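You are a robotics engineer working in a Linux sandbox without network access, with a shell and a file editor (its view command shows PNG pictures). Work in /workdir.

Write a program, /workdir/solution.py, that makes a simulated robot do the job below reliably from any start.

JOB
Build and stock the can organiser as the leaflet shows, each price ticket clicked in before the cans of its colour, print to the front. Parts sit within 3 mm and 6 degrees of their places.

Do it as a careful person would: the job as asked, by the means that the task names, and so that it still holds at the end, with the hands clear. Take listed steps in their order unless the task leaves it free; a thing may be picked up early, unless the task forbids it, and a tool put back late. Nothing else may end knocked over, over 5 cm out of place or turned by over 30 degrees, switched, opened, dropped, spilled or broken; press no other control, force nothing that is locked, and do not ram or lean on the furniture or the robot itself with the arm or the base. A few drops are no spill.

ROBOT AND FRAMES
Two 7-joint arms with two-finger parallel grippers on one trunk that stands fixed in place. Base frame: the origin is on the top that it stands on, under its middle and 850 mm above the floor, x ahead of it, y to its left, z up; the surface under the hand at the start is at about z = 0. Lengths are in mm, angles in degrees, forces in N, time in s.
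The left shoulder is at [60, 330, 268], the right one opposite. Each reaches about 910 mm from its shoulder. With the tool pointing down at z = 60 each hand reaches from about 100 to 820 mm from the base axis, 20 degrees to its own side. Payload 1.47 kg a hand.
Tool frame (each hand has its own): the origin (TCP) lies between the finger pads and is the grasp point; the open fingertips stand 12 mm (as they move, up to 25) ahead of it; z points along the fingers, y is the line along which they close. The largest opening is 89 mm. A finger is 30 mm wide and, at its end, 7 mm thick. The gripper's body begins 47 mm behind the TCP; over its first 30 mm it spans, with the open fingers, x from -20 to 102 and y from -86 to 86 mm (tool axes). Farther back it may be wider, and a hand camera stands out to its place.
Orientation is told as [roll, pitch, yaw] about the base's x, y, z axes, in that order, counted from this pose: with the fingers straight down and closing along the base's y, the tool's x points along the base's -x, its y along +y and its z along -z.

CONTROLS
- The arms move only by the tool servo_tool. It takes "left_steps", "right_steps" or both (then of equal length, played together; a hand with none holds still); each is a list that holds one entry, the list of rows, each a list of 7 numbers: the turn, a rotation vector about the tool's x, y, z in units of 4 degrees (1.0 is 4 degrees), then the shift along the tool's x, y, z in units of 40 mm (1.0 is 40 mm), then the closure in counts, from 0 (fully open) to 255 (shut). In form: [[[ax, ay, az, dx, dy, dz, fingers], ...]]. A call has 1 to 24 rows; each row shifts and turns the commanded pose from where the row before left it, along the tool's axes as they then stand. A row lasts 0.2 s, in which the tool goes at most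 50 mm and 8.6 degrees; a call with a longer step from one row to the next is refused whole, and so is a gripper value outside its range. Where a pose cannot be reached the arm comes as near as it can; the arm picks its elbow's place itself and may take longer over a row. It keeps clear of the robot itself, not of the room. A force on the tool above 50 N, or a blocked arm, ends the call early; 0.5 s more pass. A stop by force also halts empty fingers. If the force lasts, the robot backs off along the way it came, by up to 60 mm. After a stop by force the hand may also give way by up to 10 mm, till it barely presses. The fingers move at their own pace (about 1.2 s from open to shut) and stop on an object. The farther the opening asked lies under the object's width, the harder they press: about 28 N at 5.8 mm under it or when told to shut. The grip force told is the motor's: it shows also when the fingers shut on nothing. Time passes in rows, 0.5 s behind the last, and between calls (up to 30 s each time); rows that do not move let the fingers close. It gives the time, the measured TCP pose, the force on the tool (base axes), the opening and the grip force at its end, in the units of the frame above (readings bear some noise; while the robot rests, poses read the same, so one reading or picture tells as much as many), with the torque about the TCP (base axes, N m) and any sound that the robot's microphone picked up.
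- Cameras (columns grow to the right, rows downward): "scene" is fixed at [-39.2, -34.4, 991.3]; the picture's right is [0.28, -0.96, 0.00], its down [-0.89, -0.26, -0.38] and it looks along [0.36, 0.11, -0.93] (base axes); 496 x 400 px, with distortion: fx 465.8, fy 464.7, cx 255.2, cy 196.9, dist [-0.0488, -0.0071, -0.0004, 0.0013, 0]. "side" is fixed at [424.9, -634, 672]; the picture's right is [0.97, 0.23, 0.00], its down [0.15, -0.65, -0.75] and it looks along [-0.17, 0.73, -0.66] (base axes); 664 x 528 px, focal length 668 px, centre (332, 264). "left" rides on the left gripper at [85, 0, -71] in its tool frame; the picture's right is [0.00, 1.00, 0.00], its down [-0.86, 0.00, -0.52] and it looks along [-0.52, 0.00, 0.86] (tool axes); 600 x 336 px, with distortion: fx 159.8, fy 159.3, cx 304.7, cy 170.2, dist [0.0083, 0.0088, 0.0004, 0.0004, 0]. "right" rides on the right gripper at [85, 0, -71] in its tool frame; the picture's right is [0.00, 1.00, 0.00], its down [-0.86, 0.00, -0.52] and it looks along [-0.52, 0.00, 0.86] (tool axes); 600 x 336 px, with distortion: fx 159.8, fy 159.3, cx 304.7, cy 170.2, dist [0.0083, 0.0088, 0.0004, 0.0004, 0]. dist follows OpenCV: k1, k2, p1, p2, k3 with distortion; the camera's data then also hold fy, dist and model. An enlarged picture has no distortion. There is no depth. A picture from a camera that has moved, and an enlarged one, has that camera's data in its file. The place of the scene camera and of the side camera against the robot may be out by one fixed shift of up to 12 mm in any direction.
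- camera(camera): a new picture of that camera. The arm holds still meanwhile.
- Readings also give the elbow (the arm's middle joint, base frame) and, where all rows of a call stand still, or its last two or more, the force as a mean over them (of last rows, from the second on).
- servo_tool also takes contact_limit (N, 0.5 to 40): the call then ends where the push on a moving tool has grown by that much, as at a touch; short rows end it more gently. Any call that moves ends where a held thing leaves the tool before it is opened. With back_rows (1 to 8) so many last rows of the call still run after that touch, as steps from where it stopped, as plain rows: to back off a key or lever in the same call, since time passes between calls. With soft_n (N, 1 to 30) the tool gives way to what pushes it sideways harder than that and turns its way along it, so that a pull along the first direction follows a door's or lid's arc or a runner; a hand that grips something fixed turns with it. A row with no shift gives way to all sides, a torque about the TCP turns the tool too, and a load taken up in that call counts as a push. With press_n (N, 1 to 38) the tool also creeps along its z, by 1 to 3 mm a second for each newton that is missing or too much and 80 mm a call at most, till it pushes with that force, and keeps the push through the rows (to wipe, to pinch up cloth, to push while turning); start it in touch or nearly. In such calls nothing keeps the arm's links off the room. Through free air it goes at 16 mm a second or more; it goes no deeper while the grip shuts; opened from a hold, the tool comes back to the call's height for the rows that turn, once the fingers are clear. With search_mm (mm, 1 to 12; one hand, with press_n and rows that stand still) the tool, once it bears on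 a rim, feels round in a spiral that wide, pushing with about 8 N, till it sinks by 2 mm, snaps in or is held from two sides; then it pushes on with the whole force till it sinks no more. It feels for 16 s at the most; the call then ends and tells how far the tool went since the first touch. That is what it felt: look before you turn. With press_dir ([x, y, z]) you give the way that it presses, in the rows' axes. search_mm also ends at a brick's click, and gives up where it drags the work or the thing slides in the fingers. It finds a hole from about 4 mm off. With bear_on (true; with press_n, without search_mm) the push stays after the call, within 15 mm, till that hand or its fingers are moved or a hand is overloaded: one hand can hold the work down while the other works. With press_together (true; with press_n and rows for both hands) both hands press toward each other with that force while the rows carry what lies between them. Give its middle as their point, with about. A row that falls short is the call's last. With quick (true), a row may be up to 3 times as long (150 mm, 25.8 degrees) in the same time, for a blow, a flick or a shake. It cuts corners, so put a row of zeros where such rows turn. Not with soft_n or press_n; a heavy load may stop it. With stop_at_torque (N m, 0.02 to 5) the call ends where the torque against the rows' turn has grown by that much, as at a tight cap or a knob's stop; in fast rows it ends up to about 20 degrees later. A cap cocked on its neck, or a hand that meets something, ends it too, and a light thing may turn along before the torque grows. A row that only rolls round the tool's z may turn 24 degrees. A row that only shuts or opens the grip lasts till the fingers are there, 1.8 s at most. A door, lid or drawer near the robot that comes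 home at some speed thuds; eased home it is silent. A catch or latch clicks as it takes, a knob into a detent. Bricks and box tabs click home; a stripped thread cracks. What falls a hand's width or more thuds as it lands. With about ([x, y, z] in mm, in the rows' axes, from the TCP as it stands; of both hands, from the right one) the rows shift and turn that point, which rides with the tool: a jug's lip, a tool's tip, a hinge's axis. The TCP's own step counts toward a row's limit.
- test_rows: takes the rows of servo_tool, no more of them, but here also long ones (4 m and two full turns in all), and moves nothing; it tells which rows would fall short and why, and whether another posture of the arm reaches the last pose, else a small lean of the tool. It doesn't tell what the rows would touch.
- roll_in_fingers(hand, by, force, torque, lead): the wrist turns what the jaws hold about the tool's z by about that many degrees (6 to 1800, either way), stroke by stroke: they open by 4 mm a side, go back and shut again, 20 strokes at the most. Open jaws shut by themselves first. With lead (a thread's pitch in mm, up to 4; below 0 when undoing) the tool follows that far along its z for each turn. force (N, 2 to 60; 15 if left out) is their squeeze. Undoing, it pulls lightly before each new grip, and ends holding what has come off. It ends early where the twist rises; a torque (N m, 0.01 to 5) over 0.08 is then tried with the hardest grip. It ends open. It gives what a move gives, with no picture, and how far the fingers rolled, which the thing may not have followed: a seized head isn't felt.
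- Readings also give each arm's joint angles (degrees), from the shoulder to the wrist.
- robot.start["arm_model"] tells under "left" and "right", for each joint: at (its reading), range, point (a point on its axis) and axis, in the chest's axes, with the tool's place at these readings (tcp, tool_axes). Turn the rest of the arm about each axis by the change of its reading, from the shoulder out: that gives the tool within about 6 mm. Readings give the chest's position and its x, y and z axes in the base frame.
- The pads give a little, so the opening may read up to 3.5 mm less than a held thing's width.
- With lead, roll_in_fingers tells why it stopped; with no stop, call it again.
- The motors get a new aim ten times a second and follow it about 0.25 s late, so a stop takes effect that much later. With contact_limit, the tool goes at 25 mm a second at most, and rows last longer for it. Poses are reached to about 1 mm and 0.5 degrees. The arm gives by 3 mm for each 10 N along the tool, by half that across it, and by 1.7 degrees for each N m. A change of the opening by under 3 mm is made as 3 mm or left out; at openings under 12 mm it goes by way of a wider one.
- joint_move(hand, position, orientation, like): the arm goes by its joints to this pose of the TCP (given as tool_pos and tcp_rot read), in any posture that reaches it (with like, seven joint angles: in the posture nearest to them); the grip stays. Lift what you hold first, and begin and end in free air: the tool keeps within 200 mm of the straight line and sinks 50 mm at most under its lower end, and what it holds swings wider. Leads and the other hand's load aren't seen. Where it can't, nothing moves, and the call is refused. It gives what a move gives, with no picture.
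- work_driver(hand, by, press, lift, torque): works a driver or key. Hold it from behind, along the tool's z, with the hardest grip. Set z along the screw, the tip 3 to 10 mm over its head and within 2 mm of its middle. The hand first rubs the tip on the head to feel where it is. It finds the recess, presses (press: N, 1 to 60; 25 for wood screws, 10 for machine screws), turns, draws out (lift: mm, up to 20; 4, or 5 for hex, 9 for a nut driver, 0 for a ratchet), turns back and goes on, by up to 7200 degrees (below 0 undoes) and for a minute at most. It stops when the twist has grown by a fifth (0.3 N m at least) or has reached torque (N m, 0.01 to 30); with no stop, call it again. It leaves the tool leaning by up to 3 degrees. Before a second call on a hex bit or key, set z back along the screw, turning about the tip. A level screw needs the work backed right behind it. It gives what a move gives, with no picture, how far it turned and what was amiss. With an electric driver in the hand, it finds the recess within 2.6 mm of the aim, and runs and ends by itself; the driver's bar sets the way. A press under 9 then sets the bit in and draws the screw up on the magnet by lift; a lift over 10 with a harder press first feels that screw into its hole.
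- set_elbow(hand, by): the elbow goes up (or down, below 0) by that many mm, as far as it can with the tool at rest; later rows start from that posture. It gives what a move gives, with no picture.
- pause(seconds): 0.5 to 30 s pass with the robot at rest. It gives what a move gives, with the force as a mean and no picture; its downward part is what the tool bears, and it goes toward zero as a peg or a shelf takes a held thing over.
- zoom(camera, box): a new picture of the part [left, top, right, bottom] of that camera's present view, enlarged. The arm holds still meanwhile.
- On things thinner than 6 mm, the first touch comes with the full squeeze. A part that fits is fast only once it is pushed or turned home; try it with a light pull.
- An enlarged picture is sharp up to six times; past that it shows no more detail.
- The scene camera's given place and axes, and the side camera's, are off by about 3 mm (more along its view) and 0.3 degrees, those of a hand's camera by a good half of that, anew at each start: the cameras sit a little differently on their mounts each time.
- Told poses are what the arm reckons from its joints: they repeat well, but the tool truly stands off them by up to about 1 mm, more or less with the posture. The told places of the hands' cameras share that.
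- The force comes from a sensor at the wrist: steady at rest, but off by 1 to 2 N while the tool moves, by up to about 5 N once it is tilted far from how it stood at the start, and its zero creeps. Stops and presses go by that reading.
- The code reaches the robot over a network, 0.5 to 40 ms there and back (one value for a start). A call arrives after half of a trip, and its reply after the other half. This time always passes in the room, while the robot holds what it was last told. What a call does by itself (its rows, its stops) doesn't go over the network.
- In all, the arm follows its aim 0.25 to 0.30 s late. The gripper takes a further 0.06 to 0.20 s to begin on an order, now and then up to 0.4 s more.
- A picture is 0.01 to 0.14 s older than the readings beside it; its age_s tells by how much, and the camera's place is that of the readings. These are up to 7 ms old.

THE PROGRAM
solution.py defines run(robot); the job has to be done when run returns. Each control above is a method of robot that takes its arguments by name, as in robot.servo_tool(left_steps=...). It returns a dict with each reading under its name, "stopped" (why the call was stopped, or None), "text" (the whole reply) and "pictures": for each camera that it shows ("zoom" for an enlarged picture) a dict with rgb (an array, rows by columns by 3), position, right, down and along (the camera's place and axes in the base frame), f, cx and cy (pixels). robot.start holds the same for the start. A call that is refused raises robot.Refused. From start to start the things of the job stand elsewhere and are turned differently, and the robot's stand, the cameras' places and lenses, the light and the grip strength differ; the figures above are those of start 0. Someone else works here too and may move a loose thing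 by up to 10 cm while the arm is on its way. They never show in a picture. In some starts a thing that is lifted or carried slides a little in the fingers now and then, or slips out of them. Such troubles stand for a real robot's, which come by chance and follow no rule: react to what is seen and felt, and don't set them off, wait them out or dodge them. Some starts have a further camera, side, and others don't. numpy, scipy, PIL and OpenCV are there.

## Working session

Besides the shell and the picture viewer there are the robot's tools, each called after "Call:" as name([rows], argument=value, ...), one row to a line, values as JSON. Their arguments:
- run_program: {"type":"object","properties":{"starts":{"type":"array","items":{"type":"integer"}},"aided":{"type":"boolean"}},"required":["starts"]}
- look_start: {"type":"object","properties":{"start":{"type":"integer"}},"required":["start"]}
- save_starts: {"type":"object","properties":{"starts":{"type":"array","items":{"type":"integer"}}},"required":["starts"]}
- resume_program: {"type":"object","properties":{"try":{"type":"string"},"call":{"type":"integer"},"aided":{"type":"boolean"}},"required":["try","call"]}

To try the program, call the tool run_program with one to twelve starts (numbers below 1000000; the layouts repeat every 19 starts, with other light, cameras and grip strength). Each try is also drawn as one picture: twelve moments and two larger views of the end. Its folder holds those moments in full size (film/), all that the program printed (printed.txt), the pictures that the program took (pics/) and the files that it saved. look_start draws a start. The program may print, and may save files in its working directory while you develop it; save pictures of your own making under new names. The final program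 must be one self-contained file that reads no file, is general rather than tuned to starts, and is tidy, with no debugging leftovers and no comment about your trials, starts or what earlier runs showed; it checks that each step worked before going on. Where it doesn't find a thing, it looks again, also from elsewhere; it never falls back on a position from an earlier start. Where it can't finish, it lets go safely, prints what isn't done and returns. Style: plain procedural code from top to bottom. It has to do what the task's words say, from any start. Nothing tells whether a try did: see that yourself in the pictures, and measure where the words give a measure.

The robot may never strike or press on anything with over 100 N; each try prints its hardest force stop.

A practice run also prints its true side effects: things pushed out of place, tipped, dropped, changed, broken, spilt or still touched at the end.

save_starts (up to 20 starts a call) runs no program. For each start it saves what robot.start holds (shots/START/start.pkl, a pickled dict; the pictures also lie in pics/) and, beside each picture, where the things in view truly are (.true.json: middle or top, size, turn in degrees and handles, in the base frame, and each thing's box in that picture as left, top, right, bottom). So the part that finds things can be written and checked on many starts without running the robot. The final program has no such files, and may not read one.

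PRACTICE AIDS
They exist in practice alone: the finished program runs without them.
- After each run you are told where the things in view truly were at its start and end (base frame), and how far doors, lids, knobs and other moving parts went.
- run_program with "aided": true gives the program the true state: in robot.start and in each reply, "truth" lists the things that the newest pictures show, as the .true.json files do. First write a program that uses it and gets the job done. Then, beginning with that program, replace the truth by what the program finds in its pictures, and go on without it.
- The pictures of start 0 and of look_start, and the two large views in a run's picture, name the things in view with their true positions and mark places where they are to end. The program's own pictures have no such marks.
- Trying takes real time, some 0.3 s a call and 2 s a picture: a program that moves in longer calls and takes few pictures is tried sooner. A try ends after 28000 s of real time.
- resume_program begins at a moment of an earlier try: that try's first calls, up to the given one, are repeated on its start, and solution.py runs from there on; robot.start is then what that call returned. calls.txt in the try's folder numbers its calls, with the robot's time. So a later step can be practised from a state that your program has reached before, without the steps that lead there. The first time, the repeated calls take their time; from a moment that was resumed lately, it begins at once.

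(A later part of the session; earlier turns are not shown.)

```bash
cd /workdir && cat src/c_move.py src/z_dev.py
```

```text
# ---------------------------------------------------------------------------------------------
# Moving

def call(cell, control, **arguments):
    """Use one of the robot's controls and keep its readings."""
    reply = getattr(cell.robot, control)(**arguments)
    cell.readings.update(reply)
    cell.heard += [sound for sound in ("snap", "thud") if sound in str(reply.get("heard"))]
    for hand, held in cell.held.items():
        if held:
            held.part.pose = tool_pose(cell, hand) @ held.in_hand
    return reply


def reading(cell, hand, name):
    return np.array(cell.readings[f"{hand}_{name}"], float)


def joints_of(cell, hand):
    return reading(cell, hand, "joint angles")


def tool_pose(cell, hand):
    return shift(*reading(cell, hand, "tool_pos")) @ turn("xyz", reading(cell, hand, "tcp_rot")) @ DOWN


def holds(cell, hand):
    return reading(cell, hand, "finger_gap") > 0.7 * cell.held[hand].width - 1.3


def counts_for(gap):
    return int(np.clip(round((FULL_GAP - gap) / GAP_PER_COUNT), 0, SHUT))


def servo_rows(cell, hand, rows, **options):
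    """Play rows of turn and shift with the fingers as last ordered. Returns why they were stopped."""
    rows = [[*map(float, row), cell.counts[hand]] for row in rows]
    for first in range(0, len(rows), 24):
        reply = call(cell, "servo_tool", **{f"{hand}_steps": [rows[first:first + 24]]}, **options)
        if reply["stopped"]:
            cell.aim[hand] = tool_pose(cell, hand)
            return reply["stopped"]
    return None


def servo(cell, hand, *legs, **options):
    """Move in straight lines. Each leg is a pose and the length of a row on the way to it."""
    rows = []
    for goal, stride in legs:
        step = inverse(cell.aim[hand]) @ goal
        twist = Rotation.from_matrix(step[:3, :3]).as_rotvec()
        distance, angle = apart(cell.aim[hand], goal)
        count = int(np.ceil(max(distance / stride, angle / 8, 1)))
        for i in range(count):
            along = Rotation.from_rotvec(-twist * i / count).apply(step[:3, 3])
            rows.append(np.r_[np.degrees(twist) / 4, along / 40] / count)
        cell.aim[hand] = goal
    return servo_rows(cell, hand, rows, **options)


def set_fingers(cell, hand, gap):
    if cell.counts[hand] != counts_for(gap):
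        cell.counts[hand] = counts_for(gap)
        servo_rows(cell, hand, [np.zeros(6)])


def travel(cell, hand, goal):
    """Bring an arm to a posture on a way that is clear. Returns why it was stopped."""
    corners = route(cell, hand, joints_of(cell, hand), goal)
    if corners is None:
        log(cell, "NO WAY", hand, joints_of(cell, hand), goal)  # DEV
        return "no clear way"
    # Only on short moves does the arm surely keep to the straight line between two postures.
    stops = [joints_of(cell, hand)]
    for corner in corners:
        places = link_frames(hand, np.linspace(stops[-1], corner, 9))[:, 7, :3, 3]
        length = np.linalg.norm(np.diff(places, axis=0), axis=1).sum()
        count = int(max(length / 230, np.abs(corner - stops[-1])[:6].max() / 50)) + 1
        stops += list(np.linspace(stops[-1], corner, count + 1)[1:])
    for joints in stops[1:]:
        pose = link_frames(hand, joints)[0, 7]
        angles = Rotation.from_matrix((pose @ DOWN)[:3, :3]).as_euler("xyz", degrees=True)
        try:
            reply = call(cell, "joint_move", hand=hand, position=pose[:3, 3].tolist(),
                         orientation=angles.tolist(), like=joints.tolist())
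        except cell.robot.Refused as refusal:
            log(cell, "REFUSED", hand, joints, str(refusal)[:200])  # DEV
            return str(refusal)
        cell.aim[hand] = tool_pose(cell, hand) if reply["stopped"] else pose
        if reply["stopped"] or np.abs(joints_of(cell, hand) - joints)[4:].max() > 60:
            return reply["stopped"] or "the arm took another posture"
    return None


def arrive(cell, hand, posture):
    """Travel to a posture, and note it as one to avoid if that fails. Returns whether the arm is there."""
    stopped = travel(cell, hand, posture)
    if stopped and (not cell.held[hand] or holds(cell, hand)):
        cell.failed[hand].append(posture)
    return not stopped


def take_turn(cell, hand):
    """Make room for this arm by sending the other one to its rest."""
    if np.abs(joints_of(cell, other(hand)) - cell.rest[other(hand)]).max() > 5:
        stopped = travel(cell, other(hand), cell.rest[other(hand)])
        if stopped:
            raise RuntimeError(f"the {other(hand)} arm cannot get out of the way: {stopped}")
        cell.rest[other(hand)] = joints_of(cell, other(hand))
    cell.active = hand


def hover(cell, hand, poses, height=0):
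    """Bring a hand this high over the one of these poses that is easiest to take. Returns whether it did."""
    blocks = obstacles(cell)
    idle = arm_as_balls(cell, other(hand), cell.rest[other(hand)])
    options = []
    for pose in poses:
        if tool_gaps(blocks, shift(z=height) @ pose[None], tool_balls(FULL_GAP)).min() > 10:
            joints, cost = stances(blocks, hand, idle, pose, (0, 0, height))
            options += zip(cost + travel_time(joints_of(cell, hand), joints), joints)
    if options:
        take_turn(cell, hand)
    options.sort(key=lambda option: option[0])
    return any(travel(cell, hand, joints) is None for _, joints in options[:3])


import time as _time
_T0 = _time.time()
def _fmt(x):
    if isinstance(x, np.ndarray) and x.shape == (4, 4):
        return "<%.1f %.1f %.1f|%.1f>" % (*x[:3, 3], yaw_of(x))
    if isinstance(x, np.ndarray) and x.ndim == 0: x = float(x)
    if isinstance(x, (np.ndarray, list, tuple)):
        return "(" + " ".join(_fmt(v) for v in x) + ")"
    if isinstance(x, (float, np.floating)):
        return ("%.2f" if abs(x) < 1 else "%.1f") % x
    return str(x)
def log(cell, *items, verbose=False):
    with open("log.txt", "a") as f:
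        f.write("%4.0f #%d v%d %s%s\n" % (cell.readings["t"], _N[0], len(_V) - 1, "~" if verbose else "", " ".join(_fmt(x) for x in items)))
def heard(cell):
    return {k: v for k, v in cell.readings.items() if "sound" in k or "heard" in k}
def truth(cell, part, pose=None):
    things = cell.readings.get("truth")
    if not things: return ""
    things = things["things"] if isinstance(things, dict) else things
    c = transform(part.pose if pose is None else pose, [(0, 0, (SIZES[part.kind][2] - (0 if part.kind == "can" else TAB_DEPTH)) / 2)])[0]
    t = min(things, key=lambda t: np.linalg.norm(t["centre"] - c))
    d = np.round(t["centre"] - c, 1)
    if np.linalg.norm(d) > 45: return ""
    return "true d%s yaw %d tilt %s" % (_fmt(d), (t["yaw"] - yaw_of(part.pose if pose is None else pose) + 90) % 180 - 90, t.get("tilt"))
_N = [0]
_call = call
def call(cell, control, **arguments):
    reply = _call(cell, control, **arguments)
    _N[0] += 1
    with open("replies.txt", "a") as f:
        f.write("#%d %s %s\n%s\n" % (_N[0], control, str(arguments)[:420], reply["text"][:1500]))
    if reply["stopped"] and ("contact_limit" not in arguments or "held" in reply["stopped"]): log(cell, "STOP", control, reply["stopped"][:110], verbose="it sank" in reply["stopped"])
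    if reply.get("heard") not in (None, "snap"): log(cell, "HEARD", reply["heard"])
    return reply
import pickle as _pickle, copy as _copy, sys as _sys
_V = []
_look = look
def look(cell, camera, pose=None, size=None):
    view = _look(cell, camera, pose, size)
    state = _copy.deepcopy({k: v for k, v in vars(cell).items() if k not in ("robot", "readings")})
    state["readings"] = {k: v for k, v in cell.readings.items() if k != "pictures"}
    _V.append(dict(state=state, camera=camera, why=_sys._getframe(1).f_code.co_name, covers=list(view.covers)))
    with open("views.pkl", "ab") as f: _pickle.dump(_V[-1], f)
    return view
```

```bash
cd /workdir && head -c 29000 src/e_job.py
```

```text
# ---------------------------------------------------------------------------------------------
# Finding the things

def new_part(kind, colour, pose):
    return SimpleNamespace(kind=kind, colour=colour, pose=pose, step=None, misses=0)


def move_base(cell, pose):
    """Note a new pose of the base, and of all that stands in it."""
    for part in cell.parts:
        if part.step is not None:
            part.pose = pose @ inverse(cell.base) @ part.pose
    cell.base = pose


def views_over(cell, point, size, height=330, ahead=30):
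    """Views from above of a place, one after the other, each from elsewhere."""
    for hand in sorted(HANDS, key=lambda name: np.linalg.norm(point - SHOULDERS[name])):
        for side in (0, 180, 90, -90):
            poses = [upright(*point[:2], height, side + yaw) @ shift(ahead + x) @ DOWN
                     for yaw in (0, 30, -30) for x in (0, -30, 40)]
            if hover(cell, hand, poses):
                yield hand, look(cell, hand, shift(*point), size)


def find_rack(cell):
    """Find the rack with the plates. It also tells where the furniture stands."""
    slots = [(kind, colour, upright(x, y, 0, yaw)) for kind, colour, x, y, yaw in RACK_SLOTS]
    edges = np.concatenate([carried(slot, top_edges(kind, colour)) for kind, colour, slot in slots])
    middle = np.array([330, 380, CARRIER_TOP])
    for camera in ("right", "left", "scene"):
        view = look(cell, camera, shift(*middle), (420, 600, 60))
        for pose, _ in search(view, edges, middle, 200, np.arange(-12, 13, 2), 2):
            parts = [new_part(kind, colour, pose @ slot) for kind, colour, slot in slots]
            view.covers += [part_block(part, -1) for part in parts]
            move, share = fit_parts(view, pose, parts)
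            del view.covers[-len(parts):]
            log(cell, "rack", camera, move @ pose, share)  # DEV
            if share > 0.5:
                cell.parts += [new_part(part.kind, part.colour, move @ part.pose) for part in parts]
                cell.anchor = (move @ pose)[:3, 3] * (1, 1, 0)
                return
    raise RuntimeError("the rack with the plates was not found")


def spot_base(cell, view, middle, radius):
    """Look for the base in one view, however it is turned. Returns whether it was there."""
    slots = [edge_points(transform(slot, rectangle(*SLOT_SIZE)), "black", 4) for slot in empty_slots(cell)]
    tops = [carried(seat_pose(np.eye(4), part.step), top_edges(part.kind, part.colour))
            for part in cell.parts if part.step is not None]
    edges = np.concatenate([edge_points(rectangle(*BASE_SIZE[:2]), "black", 8)] + slots + tops)
    fits = [fit_base(cell, view, pose) for pose, _ in search(view, edges, middle, radius, np.arange(0, 360, 2), 3)]
    pose, share = max(fits, key=lambda fit: fit[1])
    log(cell, "base spotted", pose, [fit[1] for fit in fits])  # DEV
    if share > 0.55:
        move_base(cell, pose)
    return share > 0.55


def find_base(cell):
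    middle = cell.anchor + (-20, -250, 0) if cell.base is None else cell.base[:3, 3] * (1, 1, 0)
    middle, size = middle + (0, 0, BASE_SIZE[2]), (400, 400, 0)
    if not spot_base(cell, look(cell, cell.active, shift(*middle), size), middle, 150):
        if not any(spot_base(cell, view, middle, 170) for _, view in views_over(cell, middle, size)):
            raise RuntimeError("the base was not found")


def calibrate(cell, hand):
    """Learn how a hand's camera sits on its mount, from two views of the base."""
    views, yaws = [], np.arange(0, 360, 30)
    for _ in range(4):
        poses = [upright(*cell.base[:2, 3], 200, yaw) @ shift(out) @ DOWN for yaw in yaws for out in (20, -20)]
        if not hover(cell, hand, poses):
            break
        view = look(cell, hand, cell.base, (*BASE_SIZE[:2], 0))
        pose, share = fit_base(cell, view, cell.base, (9, 3, 1.2))
        log(cell, "calibration view", hand, pose, share)  # DEV
        if share < 0.6 or views and apart(pose, cell.base)[0] > 8:
            views = []
            find_base(cell)
            continue
        move_base(cell, pose)
        views.append(view)
        if len(views) == 2:
            cell.corrections[hand] = camera_correction(views, cell.base, empty_slots(cell))
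            log(cell, "correction", cell.corrections[hand][:3, 3], apart(np.eye(4), cell.corrections[hand])[1])  # DEV
            return
        now = yaw_of(tool_pose(cell, hand) @ DOWN)
        yaws = [yaw for yaw in range(0, 360, 30) if abs(wrapped(yaw - now)) > 110]


def missing(cell, kind):
    """The colours of the parts of a kind whose whereabouts are not known."""
    colours = [step[1] for step in LEAFLET if step[0] == kind]
    for part in cell.parts:
        if part.kind == kind:
            colours.remove(part.colour)
    return colours


def confirm(cell, hand, part):
    """Zoom in on a place where a can or ticket seems to stand, and note it if one does."""
    width, _, height = SIZES[part.kind]
    ball = transform(part.pose, [(0, 0, height)])[None], np.array([10])
    if gaps(obstacles(cell), *ball).min() < -5:
        return
    view = look(cell, hand, part.pose, (width + 20, width + 20, height))
    if part.kind == "can":
        part.pose, score = fit_can(view, part.pose)
        found, colour = score > 0.26, can_colour(view, part.pose)
    else:
        move, score = fit_parts(view, part.pose, [part])
        part.pose = move @ part.pose
        found, colour = score > 0.55, ticket_colour(view, part.pose)
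    log(cell, "  confirm", part.kind, part.colour, part.pose, score, colour, getattr(view, "note", None))  # DEV
    if found and colour in missing(cell, part.kind) and part.colour in (colour, None):
        cell.parts.append(new_part(part.kind, colour, part.pose))


def find_stock(cell):
    """Find the cans and tickets whose whereabouts are not known."""
    middle = cell.anchor + TRAY_FROM_RACK + (0, 0, CARRIER_TOP)
    for hand, view in views_over(cell, middle + (0, 0, 50), (270, 270, 0)):
        for pose, score in search(view, rim_edges(RIM_RADII[::2]), middle, 220, count=10, grain=1.5, lines=True):
            if missing(cell, "can") and score > 0.3:
                confirm(cell, hand, new_part("can", None, pose))
        for colour in ("orange", "blue", "black"):
            if colour not in missing(cell, "ticket"):
                continue
            in_row = [part.pose @ shift(side * TICKET_PITCH) for part in cell.parts for side in (1, -1)
                      if part.kind == "ticket" and part.step is None and colour == "black"]
            spotted = search(view, top_edges("ticket", colour), middle - (95, 0, 0), 130, np.arange(-180, 0, 4), 3)
            for pose in in_row + [pose for pose, _ in spotted]:
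                if colour in missing(cell, "ticket"):
                    confirm(cell, hand, new_part("ticket", colour, pose))
        if len(cell.parts) == len(LEAFLET):
            return
    raise RuntimeError("not all cans and tickets were found")


def survey(cell):
    """Find all the things of the job, and calibrate both hand cameras."""
    raised = cell.aim["right"].copy()
    raised[[0, 2], 3] = 380, 370
    servo(cell, "right", (raised, 45))
    find_rack(cell)
    cell.rest = {hand: rest_posture(cell, hand) for hand in HANDS}
    find_base(cell)
    calibrate(cell, "right")
    find_stock(cell)
    calibrate(cell, "left")


def follow_carrier(cell, view, part, radius=0):
    """Note how the rack or the tray that a part came in has moved, by what still stands in it."""
    kinds = PLATES if part.kind in PLATES else ("can", "ticket")
    group = [item for item in cell.parts if item.kind in kinds and item.step is None and stands(item)]
    members = [item for item in group if item.kind != "can"]
    if not members:
        return
    middle = shift(*np.mean([item.pose[:2, 3] for item in members], 0), CARRIER_TOP)
    move, share = fit_parts(view, middle, members)
    if share < 0.4 and radius:
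        tops = [carried(levelled(inverse(middle) @ item.pose), top_edges(item.kind, item.colour))
                for item in members]
        (pose, _), = search(view, np.concatenate(tops), middle[:3, 3], radius, range(-60, 61, 2))
        moved = [new_part(item.kind, item.colour, pose @ inverse(middle) @ item.pose) for item in members]
        move, share = fit_parts(imagine(view, covers=[part_block(item, -1) for item in moved]), pose, moved)
        move = move @ pose @ inverse(middle)
    log(cell, "  carrier", apart(move @ middle, middle), share, verbose=not radius)  # DEV
    if share > 0.5:
        for item in [item for item in group if item is not part] + [part]:
            item.pose = move @ item.pose
        cell.vacated = [(kind, move @ slot if kind in kinds else slot) for kind, slot in cell.vacated]


def find_again(cell, part, last=None):
    """Look from several sides for a part that has gone from its place, or fell on its way from there."""
    log(cell, "LOST", part.kind, part.colour, part.pose, last, cell.heard)  # DEV
    cell.parts = [item for item in cell.parts if item is not part]
    if last is None:
        for _, view in islice(views_over(cell, part.pose[:3, 3], (440, 440, 60)), 1):
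            follow_carrier(cell, view, part, 130)
    first = part.pose[:2, 3]
    last = first if last is None else last[:2]
    places = list(np.linspace(last, first, int(np.ceil(np.linalg.norm(last - first) / 150)) + 1))
    everywhere = product(np.linspace(110, cell.anchor[0] + 190, 4), cell.anchor[1] + np.linspace(100, -650, 6))
    spot, level, height = (spot_can, 110, 330) if part.kind == "can" else (spot_part, CARRIER_TOP, 240)
    for place in places + sorted(everywhere, key=lambda other_place: np.linalg.norm(other_place - last)):
        middle = np.r_[place, level]
        views = [view for _, view in islice(views_over(cell, middle, (260, 260, 40), height, -30), 4)]
        pose = spot(cell, views, part, middle) if len(views) > 1 else None
        if pose is not None:
            part.pose = pose
            cell.parts.append(part)
            return
    raise RuntimeError(f"a {part.colour} {part.kind} was not found again")


def measure_part(view, part):
    """Where a view shows a part that is about where it should be, or None."""
    if part.kind == "can":
        pose, share = fit_can(view, part.pose)
        view.share = share  # DEV
        return pose if share > 0.28 else None
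    if not stands(part):
        pose, share = fit_freely([view], part, part.pose, (2.5, 1.2), (1, 1, 1, 0.5, 0.5, 0.5))
        view.share = share  # DEV
        return pose if share > 0.45 else None
    # A plate may lean either way in its slot.
    fits = [fit_freely([view], part, levelled(part.pose) @ turn("x", lean), (5, 2.5, 1.2), (9, 9, 0, 3, 0, 9))
            for lean in ((0,) if part.kind == "ticket" else (0, 4.5, -4.5))]
    pose, share = fits[0] if fits[0][1] > 0.9 else max(fits, key=lambda fit: fit[1])
    view.share = share  # DEV
    return pose if share > 0.55 else None


def see_part(cell, part):
    """Measure a part afresh from above. Returns whether it is still about where it was."""
    width, _, height = SIZES[part.kind]
    depth = 150 if "stop" in part.kind and stands(part) and part.step is None else 60
    view = look(cell, cell.active, part.pose, (width + 30, depth, height))
    if part.kind in PLATES and stands(part) and part.step is None:
        follow_carrier(cell, view, part)
    pose = measure_part(view, part)
    log(cell, "  seen", pose, view.share, pose is not None and apart(pose, part.pose), pose is not None and tilt_of(pose), truth(cell, part, pose))  # DEV
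    if pose is None:
        return False
    part.pose = pose
    if part.kind == "ticket" and shows_print(view, pose) not in (facing(view, pose) > 0, None):
        part.pose = pose @ turn("z", 180)
        log(cell, "PRINT FLIPPED")  # DEV
    return True


def see_base(cell):
    """Measure the base afresh from above. Returns whether it is still about where it was."""
    view = look(cell, cell.active, cell.base, (*BASE_SIZE[:2], 60))
    pose, share = fit_base(cell, view, cell.base)
    log(cell, "  base", pose, "moved", apart(pose, cell.base), share, verbose=share > 0.6)  # DEV
    if share > 0.45:
        move_base(cell, pose)
    return share > 0.45


# ---------------------------------------------------------------------------------------------
# Handling one part

def shut_on(cell, hand, width):
    """Shut the fingers. Returns whether they have met something of this width."""
    # The fingertips advance as they close, so they go all the way only once they have met it.
    for gap in (width - 9, 0):
        set_fingers(cell, hand, gap)
        log(cell, "  grip", reading(cell, hand, "finger_gap"), reading(cell, hand, "contact_force"), verbose=True)  # DEV
        if abs(reading(cell, hand, "finger_gap") - width) > (2.5 if width < 9 else 4):
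            return False
    return True


def come_down(cell, hand, goal, clear, beyond):
    """Come down to a pose, feeling the way over the last stretch and a little beyond.

    Returns how far short of the pose that ended, or None if the arm could not follow.
    """
    way = way_in(goal)
    near = shift(*way * clear) @ goal
    height = max(cell.aim[hand][2, 3] - near[2, 3], 0)
    caution = {} if cell.margins == MARGINS[0] else {"contact_limit": 15}
    stopped = (servo(cell, hand, (shift(z=height) @ near, 20), (near, 35), **caution)
               or servo(cell, hand, (shift(*way * -beyond) @ goal, 4), contact_limit=7))
    if not stopped and apart(tool_pose(cell, hand), cell.aim[hand])[0] > 3 + beyond:
        log(cell, "FELL SHORT", tool_pose(cell, hand), cell.aim[hand])  # DEV
        return None
    return (tool_pose(cell, hand) - goal)[:3, 3] @ way


def rise(cell, hand, height, way=(0, 0, 1)):
    start = cell.aim[hand]
    clear = shift(*np.multiply(way, 14)) @ start
    return servo(cell, hand, (clear, 7), (shift(z=height - 14) @ clear, 35))


def press_down(cell, hand, rows, **options):
    down = tool_pose(cell, hand)[:3, :3].T @ (0, 0, -1)
    stopped = servo_rows(cell, hand, np.zeros((rows, 6)), press_dir=down.tolist(), **options)
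    cell.aim[hand] = tool_pose(cell, hand)
    log(cell, "   pressed", options, cell.aim[hand][:3, 3], reading(cell, hand, "contact_force"), cell.heard)  # DEV
    return stopped or ""


def approach(cell, plan, gap):
    """Bring a hand over a part and measure that afresh. Returns whether the plan still fits it."""
    part, before = plan.part, plan.part.pose
    take_turn(cell, plan.hand)
    set_fingers(cell, plan.hand, gap)
    if not arrive(cell, plan.hand, plan.posture):
        return False
    if not see_part(cell, part):
        if part.step is None:
            find_again(cell, part)
        else:
            find_base(cell)
        return False
    if part.kind == "can":
        plan.grasp = turn("z", yaw_of(before) - yaw_of(part.pose)) @ plan.grasp
    return part.kind == "can" or apart(before, part.pose)[1] < 15


def drag(cell, plan):
    """Press the shut fingertips on a fallen part, draw it along the planned path, and see where it lies."""
    hand, part = plan.hand, plan.part
    if not approach(cell, plan, 0):
        return
    over, before = cell.aim[hand], middle_of(part)
    above = come_down(cell, hand, grasp_frame(part) @ plan.grasp, 30, 15)
    start = tool_pose(cell, hand)
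    log(cell, "  on the part", above, reading(cell, hand, "contact_force"))  # DEV
    if above is not None and above < 12:
        press_down(cell, hand, 5, press_n=8, bear_on=True)
        legs = [(shift(*spot) @ cell.aim[hand], 2) for spot in plan.path]
        servo(cell, hand, *legs, press_n=8, press_dir=(-start[2, :3]).tolist(), bear_on=True)
    end = cell.aim[hand] = tool_pose(cell, hand)
    log(cell, "  dragged", (end - start)[:3, 3], reading(cell, hand, "contact_force"))  # DEV
    rise(cell, hand, over[2, 3] - end[2, 3])
    servo(cell, hand, (over, 35))
    find_again(cell, part, before + (end - start)[:3, 3])
    part.misses = 0
    if np.linalg.norm(middle_of(part) - before) < 10:
        cell.failed[hand] += list(postures(hand, over))


def grip(cell, plan):
    """Take hold of a part. Returns whether the fingers have it."""
    hand, part, width = plan.hand, plan.part, grip_width(plan.part.kind, plan.grasp)
    if not approach(cell, plan, open_gap(width)):
        return False
    over, goal = cell.aim[hand], grasp_frame(part) @ plan.grasp
    # To pinch a fallen part by its edges, the fingertips first feel for the ground beside it.
    by_edges = width > 9 and not stands(part)
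    above = come_down(cell, hand, goal, 36, 6 * by_edges)
    log(cell, "  reached", above, reading(cell, hand, "contact_force"), verbose=stands(part))  # DEV
    if above is not None and above < 3:
        if by_edges:
            servo(cell, hand, (shift(*way_in(goal) * 1.2) @ tool_pose(cell, hand), 3))
        if shut_on(cell, hand, width):
            missed = (inverse(goal) @ tool_pose(cell, hand))[:3, 3] * (1, 0, 1)
            cell.held[hand] = held_part(part, plan.grasp @ shift(*missed))
            return True
    log(cell, "GRIP FAILED", above, tool_pose(cell, hand), reading(cell, hand, "finger_gap"))  # DEV
    if not stands(part):
        cell.failed[hand] += list(postures(hand, over))
        part.misses += 1
    elif above is None:
        cell.failed[hand].append(plan.posture)
    set_fingers(cell, hand, open_gap(width))
    rise(cell, hand, over[2, 3] - cell.aim[hand][2, 3], way_in(goal))
    return False


def let_go(cell, hand):
    """Take the weight off the hand, open it, and rise."""
    held = cell.held[hand]
    if reading(cell, hand, "contact_force")[2] > 1.5:
        eased = cell.aim[hand].copy()
        eased[2, 3] = tool_pose(cell, hand)[2, 3] + 0.5
        servo(cell, hand, (eased, 5))
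    log(cell, "  let go", reading(cell, hand, "contact_force"), verbose=True)  # DEV
    set_fingers(cell, hand, release_gap(held.width))
    cell.held[hand] = None
    rise(cell, hand, carry_height(cell, held.part))


def hand_over(cell, seat):
    """Pass the held part to the other hand, which takes it by a better grasp."""
    giver, taker = active_first(cell)
    held, plan = cell.held[giver], plan_hand_over(cell, seat)
    if plan is None:
        raise RuntimeError(f"no hand can bring the {held.part.kind} to its place")
    taking = held_part(held.part, plan.grasp)
    set_fingers(cell, taker, open_gap(taking.width))
    offered = plan.pose @ inverse(held.in_hand)
    if not arrive(cell, giver, plan.postures[giver]) or servo(cell, giver, (offered, 20)):
        return
    goal = held.part.pose @ plan.grasp
    if holds(cell, giver) and arrive(cell, taker, plan.postures[taker]):
        if not servo(cell, taker, (goal @ shift(z=-40), 15)):
            servo(cell, taker, (goal, 4), contact_limit=7)
        log(cell, "  taker", (inverse(goal) @ tool_pose(cell, taker))[:3, 3], truth(cell, held.part))  # DEV
        if apart(tool_pose(cell, taker), goal)[0] < 3 and shut_on(cell, taker, taking.width):
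            cell.held, cell.active = {giver: None, taker: taking}, taker
        empty = other(cell.active)
        set_fingers(cell, empty, release_gap(held.width) if empty == giver else open_gap(taking.width))
        servo(cell, empty, (cell.aim[empty] @ shift(z=-30), 7), (cell.aim[empty] @ shift(z=-70), 20))
        log(cell, "HANDED OVER", cell.active == taker)  # DEV
    take_turn(cell, cell.active)


def is_caught(cell, hand):
    """Feel whether the tabs of the held part are in their slots: there they cannot be moved aside."""
    held, start = cell.held[hand], cell.aim[hand].copy()
    aside = (start @ held.in_hand)[:3, 0 if held.part.kind == "divider" else 1] * (7, 7, 0)
    start[2, 3] = tool_pose(cell, hand)[2, 3] + 2.5
    servo(cell, hand, (start, 5))
    caught = servo(cell, hand, (shift(*aside) @ start, 1), contact_limit=4) is not None
    log(cell, "  caught", caught, tool_pose(cell, hand)[:3, 3] - start[:3, 3], reading(cell, hand, "contact_force"))  # DEV
    servo(cell, hand, (start, 5), (shift(z=-2.5) @ start, 3))
    return caught


def find_slot(cell, hand, goal):
    """Bring the tabs of the held part into their slots, feeling for them if need be."""
    along = unit((goal @ cell.held[hand].in_hand)[:3, 0] * (1, 1, 0))
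    for offset in (0, 5, -5, 10, -10):
        aim = shift(*along * offset) @ goal
        above = come_down(cell, hand, aim, TAB_DEPTH + SAG + 6, 12)
        log(cell, "  down", above, offset, reading(cell, hand, "contact_force"), cell.heard)  # DEV
        if above is None or not holds(cell, hand):
            return False
        # A part that stops too high either stands on the rim or has slid down in the fingers.
        if above > 2.5 and (above < 7.5 or is_caught(cell, hand)):
            press_down(cell, hand, 3, press_n=10)
        elif above > 2.5 and "sank" not in press_down(cell, hand, 2, press_n=12, search_mm=4):
            if "snap" not in cell.heard and not is_caught(cell, hand):
                rise(cell, hand, 14)
                continue
        return True
    return False


def click_home(cell, hand):
    """Press the held ticket down until it clicks, or at least holds against a light pull."""
    for force in (14, 22, 32):
        if "snap" not in cell.heard:
            press_down(cell, hand, 5, press_n=force)
    if "snap" in cell.heard:
        return True
    servo(cell, hand, (shift(z=0.5) @ tool_pose(cell, hand), 3))
    return servo(cell, hand, (shift(z=5) @ cell.aim[hand], 0.5), contact_limit=3) is not None


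def insert(cell, hand, seat, click):
    """Lower the held part into a place. Returns whether it went home."""
    goal = seat @ inverse(cell.held[hand].in_hand)
    cell.heard = []
    if cell.held[hand].part.kind == "can":
        above = come_down(cell, hand, goal, 100, 12)
        log(cell, "  down", above, reading(cell, hand, "contact_force"), cell.heard)  # DEV
        return above is not None and above < SAG + 5 and holds(cell, hand)
    return find_slot(cell, hand, goal) and (not click or click_home(cell, hand))


def deliver(cell, step, stopover):
    """Carry the held part to its seat, or to a stopover, and put it in. Returns False if it slips out."""
    part, misses = cell.held[cell.active].part, 0
    for _ in range(9):
        hand, seat = cell.active, seat_pose(cell.base, step)
        if not holds(cell, hand):
            return False
        plan = plan_delivery(cell, hand, cell.held[hand], seat if stopover is None else stopover)
        if plan is None or misses == 2:
            slots = stopovers(cell, part, seat) if in_reach(cell, part, seat) else free_slots(cell, part)
            slots = (slot for slot in slots if plan_delivery(cell, hand, cell.held[hand], slot))
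            stopover, misses = next(slots, None) if tilt_of(cell.held[hand].in_hand @ DOWN) < 50 else None, 0
            log(cell, "NO DELIVERY", stopover)  # DEV
            if stopover is None and plan is None:
                hand_over(cell, seat)
        elif not arrive(cell, hand, plan.posture):
            continue
        elif stopover is None and not see_base(cell):
            find_base(cell)
        else:
            look(cell, hand, part.pose, (90, 90, 50)) if "truth" in cell.readings else None  # DEV
            log(cell, "  load", truth(cell, part))  # DEV
            over = cell.aim[hand]
            seat = (seat_pose(cell.base, step) if stopover is None else stopover) @ turn("z", plan.spin)
            if insert(cell, hand, seat, click=part.kind == "ticket" and stopover is None):
                let_go(cell, hand)
                part.pose, part.step = seat, step if stopover is None else None
                return True
            rise(cell, hand, over[2, 3] - cell.aim[hand][2, 3])
            misses += 1
    raise RuntimeError(f"the {part.kind} does not go into its place")


# ---------------------------------------------------------------------------------------------
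# The job

def misfit(cell, part, pose):
    """How far the middle of a part at this pose is from where it belongs."""
    middle = shift(z=SIZES[part.kind][2] / 2)
    return apart(pose @ middle, seat_pose(cell.base, part.step) @ middle)[0]


def overhang(cell, part, pose):
    """How far the top of a plate at this pose stands behind its slot, or before it."""
    top = transform(pose, [(0, 0, SIZES[part.kind][2])])
    return transform(inverse(seat_pose(cell.base, part.step)), top)[0, 1]


def is_off(cell, part, pose, limit=1.6):
    """Whether a can stands too far aside, or a plate leans in its slot."""
    if part.kind == "can":
        return misfit(cell, part, pose) > limit
    return part.kind in PLATES and abs(overhang(cell, part, pose)) > 1.45 * limit


def look_from_behind(cell, part):
    """Bring a camera over a part in the organiser, from where the cans hide least. Returns whether it did."""
    poses = [upright(*part.pose[:2, 3], 250, yaw_of(cell.base) + yaw) @ shift(30) @ DOWN
             for yaw in range(105, 256, 25)]
    return any(hover(cell, hand, poses) for hand in active_first(cell))


def move_can(cell, part):
    """Move a can over to the middle of its place. Returns whether a hand could get at it."""
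    plan = plan_transfer(cell, part, part.pose)
    if plan and grip(cell, plan):
        pose = upright(*seat_pose(cell.base, part.step)[:3, 3], yaw_of(part.pose))
        servo(cell, plan.hand, (shift(z=2) @ cell.aim[plan.hand], 2))
        come_down(cell, plan.hand, pose @ inverse(cell.held[plan.hand].in_hand), 2, 5)
        let_go(cell, plan.hand)
        part.pose = pose
    return plan is not None


def push_upright(cell, part):
    """Push a leaning plate upright with the side of the fingers. Returns whether a hand could get at it."""
    seat, gap, stroke, height = seat_pose(cell.base, part.step), 16, 11, 70
    away = seat[:3, 1] * np.sign(overhang(cell, part, part.pose))
    top = shift(*away * (FINGER_WIDTH / 2 + 2 + stroke)) @ seat @ shift(z=SIZES[part.kind][2] - 10)
    for lean, hand in product((0, 25, -25), active_first(cell)):
        tools = np.array([top @ turn("zy", (spin, lean)) @ DOWN @ shift(z=-fingertip(gap)) for spin in (90, -90)])
        if hover(cell, hand, tools[room_for(obstacles(cell, part), tools, gap) > 1], height):
            break
    else:
        return False
    over = cell.aim[hand]
    beside = shift(z=-height) @ over
    set_fingers(cell, hand, gap)
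    above = come_down(cell, hand, beside, 16, 0)
    if above is not None and above < 4:
        servo(cell, hand, (shift(*away * -stroke) @ beside, 1), contact_limit=5)
        log(cell, "  pushed", (tool_pose(cell, hand) - beside)[:3, 3], reading(cell, hand, "contact_force"))  # DEV
        servo(cell, hand, (beside, 3))
    rise(cell, hand, over[2, 3] - cell.aim[hand][2, 3])
    part.pose = seat
    return look_from_behind(cell, part)


def settle(cell, part):
    """Check a part that has been put in, and right it if need be. One that is out of its place is loose again."""
    stocked = any(item.kind == "can" and item.step is not None for item in cell.parts)
    for tries_left in (3, 2, 1, 0):
        # Once there are cans, they may hide a plate or a ticket.
        if not see_part(cell, part) and (part.kind == "can" or not stocked):
            if not see_base(cell):
                find_base(cell)
            find_again(cell, part, part.pose[:3, 3])
        log(cell, "  check", inverse(seat_pose(cell.base, part.step)) @ part.pose, misfit(cell, part, part.pose), overhang(cell, part, part.pose))  # DEV
        backwards = part.kind == "ticket" and apart(part.pose, seat_pose(cell.base, part.step))[1] > 90
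        if misfit(cell, part, part.pose) > 7 or backwards or not stands(part):
            log(cell, "OUT OF ITS PLACE")  # DEV
            part.step = None
            return
        if not tries_left or not is_off(cell, part, part.pose):
            return
        log(cell, "RIGHTING", part.step)  # DEV
        righting = move_can if part.kind == "can" else push_upright
        if not righting(cell, part):
            return


def inspect(cell, kinds):
    """Look the organiser over from two sides, and see to the parts of these kinds that seem to be off."""
    parts = [part for part in cell.parts if part.step is not None and part.kind in kinds]
    measured = []
    for _, view in islice(views_over(cell, cell.base[:3, 3], (230, 230, 111), 270), 2):
        pose, share = fit_base(cell, view, cell.base)
        if share > 0.45:
            move_base(cell, pose)
            measured.append([measure_part(view, part) for part in parts])
            log(cell, "inspect", share, [pose is not None and (misfit if part.kind == "can" else overhang)(cell, part, pose) for part, pose in zip(parts, measured[-1])])  # DEV
    for part, poses in zip(parts, zip(*measured)):
        off = [is_off(cell, part, pose) for pose in poses if pose is not None]
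        if (all(off) or any(off) and part.kind in PLATES) and look_from_behind(cell, pa
```

```bash
cd /workdir && tail -c +28800 src/e_job.py
```

```text
ses in zip(parts, zip(*measured)):
        off = [is_off(cell, part, pose) for pose in poses if pose is not None]
        if (all(off) or any(off) and part.kind in PLATES) and look_from_behind(cell, part):
            log(cell, "suspect", part.step)  # DEV
            settle(cell, part)


def make_room(cell):
    """Slide the base, by the foot of a plate in it, to where the hands can reach all of its places."""
    handles = [part for part in cell.parts if part.step is not None and part.kind in ("tall stop", "divider")]
    goal = cell.base[0, 3] + (best_slide(cell) if handles else 0)
    # The best handle is pulled square to its face, on a line through the middle of the base.
    handles.sort(key=lambda part: abs(part.pose[1, 3] - cell.base[1, 3]) + 100 * abs(part.pose[0, 0]))
    for handle in handles[:2] * 2:
        slide = goal - cell.base[0, 3]
        if abs(slide) < 8 or handle.step is None:
            continue
        plan = plan_transfer(cell, handle, shift(slide) @ levelled(handle.pose), deeper=SIZES[handle.kind][2] - 47)
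        if plan and grip(cell, plan):
            hand, start, before = plan.hand, tool_pose(cell, plan.hand), handle.pose
            servo(cell, hand, (shift(slide + 8 * np.sign(slide)) @ cell.aim[hand], 2), contact_limit=38)
            log(cell, "  slid", tool_pose(cell, hand)[:3, 3] - start[:3, 3], reading(cell, hand, "contact_force"))  # DEV
            servo(cell, hand, (shift(-7 * np.sign(slide)) @ cell.aim[hand], 2))
            move = shift(*(tool_pose(cell, hand) - start)[:2, 3])
            let_go(cell, hand)
            handle.pose = before
            move_base(cell, move @ cell.base)
            if not see_base(cell):
                find_base(cell)
            settle(cell, handle)


def try_step(cell, step):
    """Fetch a part and put it in, or get as far with that as the parts allow."""
    kind, colour = LEAFLET[step][:2]
    plan = plan_step(cell, step)
    if kind in PLATES and (not plan or plan.cost > 22 and stands(plan.part)):
        make_room(cell)
        plan = plan_step(cell, step)
    if not plan and not any(cell.failed.values()):
        raise RuntimeError(f"no hand can bring a {colour} {kind} to its place")
    if not plan:
        cell.failed = {hand: [] for hand in HANDS}
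        return
    part = plan.part
    log(cell, step, part.kind, part.colour, plan.hand, "lean", plan.lean, "cost", plan.cost, plan.stopover)  # DEV
    if plan.path:
        drag(cell, plan)
    if plan.path or not grip(cell, plan):
        return
    origin = part.pose
    if stands(part) and all(apart(origin, slot)[0] > 20 for _, slot in cell.vacated):
        cell.vacated.append((kind, levelled(origin)))
    rise(cell, plan.hand, carry_height(cell, part))
    if not deliver(cell, step, plan.stopover):
        log(cell, "SLIPPED OUT", cell.heard)  # DEV
        last = part.pose[:3, 3]
        cell.held, part.pose = dict.fromkeys(HANDS), origin
        if np.linalg.norm((last - origin[:3, 3])[:2]) > 20:
            find_again(cell, part, last)
    elif part.step is not None:
        settle(cell, part)


def open_steps(cell):
    done = [part.step for part in cell.parts]
    return [step for step in range(len(LEAFLET)) if step not in done]


def build(cell, end):
    """Do the leaflet's steps before this one, each until its part sits in its place."""
    tries = [0] * end
    while min(open_steps(cell), default=end) < end:
        step = open_steps(cell)[0]
        tries[step] += 1
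        if tries[step] > 16:
            raise RuntimeError(f"the {LEAFLET[step][0]} could not be put in")
        try_step(cell, step)


def do_job(cell):
    """Put the plates in and look them over, then the same with the cans and tickets."""
    build(cell, sum(kind in PLATES for kind, *_ in LEAFLET))
    make_room(cell)
    inspect(cell, PLATES)
    build(cell, len(LEAFLET))
    inspect(cell, ("can", "tall stop"))
    build(cell, len(LEAFLET))


def set_down(cell):
    """Put what a hand still holds back where it came from, or else on what is below it."""
    hand, held = cell.active, cell.held[cell.active]
    if held and holds(cell, hand):
        plans = (plan_delivery(cell, hand, held, slot) for slot in free_slots(cell, held.part))
        over_rack = postures(hand, upright(*cell.anchor[:2] - (0, 130 * (hand == "right")), 230) @ DOWN)
        for posture in [plan.posture for plan in plans if plan] + list(over_rack[:4]):
            if arrive(cell, hand, posture):
                break
        servo(cell, hand, (shift(z=-cell.aim[hand][2, 3]) @ cell.aim[hand], 4), contact_limit=5)
        let_go(cell, hand)
    cell.held = dict.fromkeys(HANDS)


def report(cell):
    crooked = [part.step for part in cell.parts
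               if part.step is not None and is_off(cell, part, part.pose, TOLERANCE)]
    undone = [f"{LEAFLET[step][1]} {LEAFLET[step][0]}" for step in sorted(open_steps(cell) + crooked)]
    print("Not in place: " + ", ".join(undone) if undone else "The organiser is built and stocked.")


def new_cell(robot):
    """All that is known about the robot and its surroundings."""
    cell = SimpleNamespace(robot=robot, readings=dict(robot.start), heard=[], active="right", rest={},
                           held=dict.fromkeys(HANDS), counts=dict.fromkeys(HANDS, 0), corrections={},
                           failed={hand: [] for hand in HANDS}, margins=MARGINS[0],
                           anchor=None, base=None, parts=[], vacated=[])
    cell.aim = {hand: tool_pose(cell, hand) for hand in HANDS}
    cell.mounts = {hand: inverse(cell.aim[hand]) @ camera_pose(robot.start["pictures"][hand]) for hand in HANDS}
    return cell


def run(robot):
    cell = new_cell(robot)
    try:
        survey(cell)
        do_job(cell)
    except Exception as trouble:
        log(cell, "TROUBLE", __import__("traceback").format_exc())  # DEV
        print("Stopped:", trouble)
        set_down(cell)
    for hand in cell.rest:
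        if np.abs(joints_of(cell, hand) - cell.rest[hand]).max() > 5:
            travel(cell, hand, cell.rest[hand])
    report(cell)
    log(cell, "end", _time.time() - _T0)  # DEV
```

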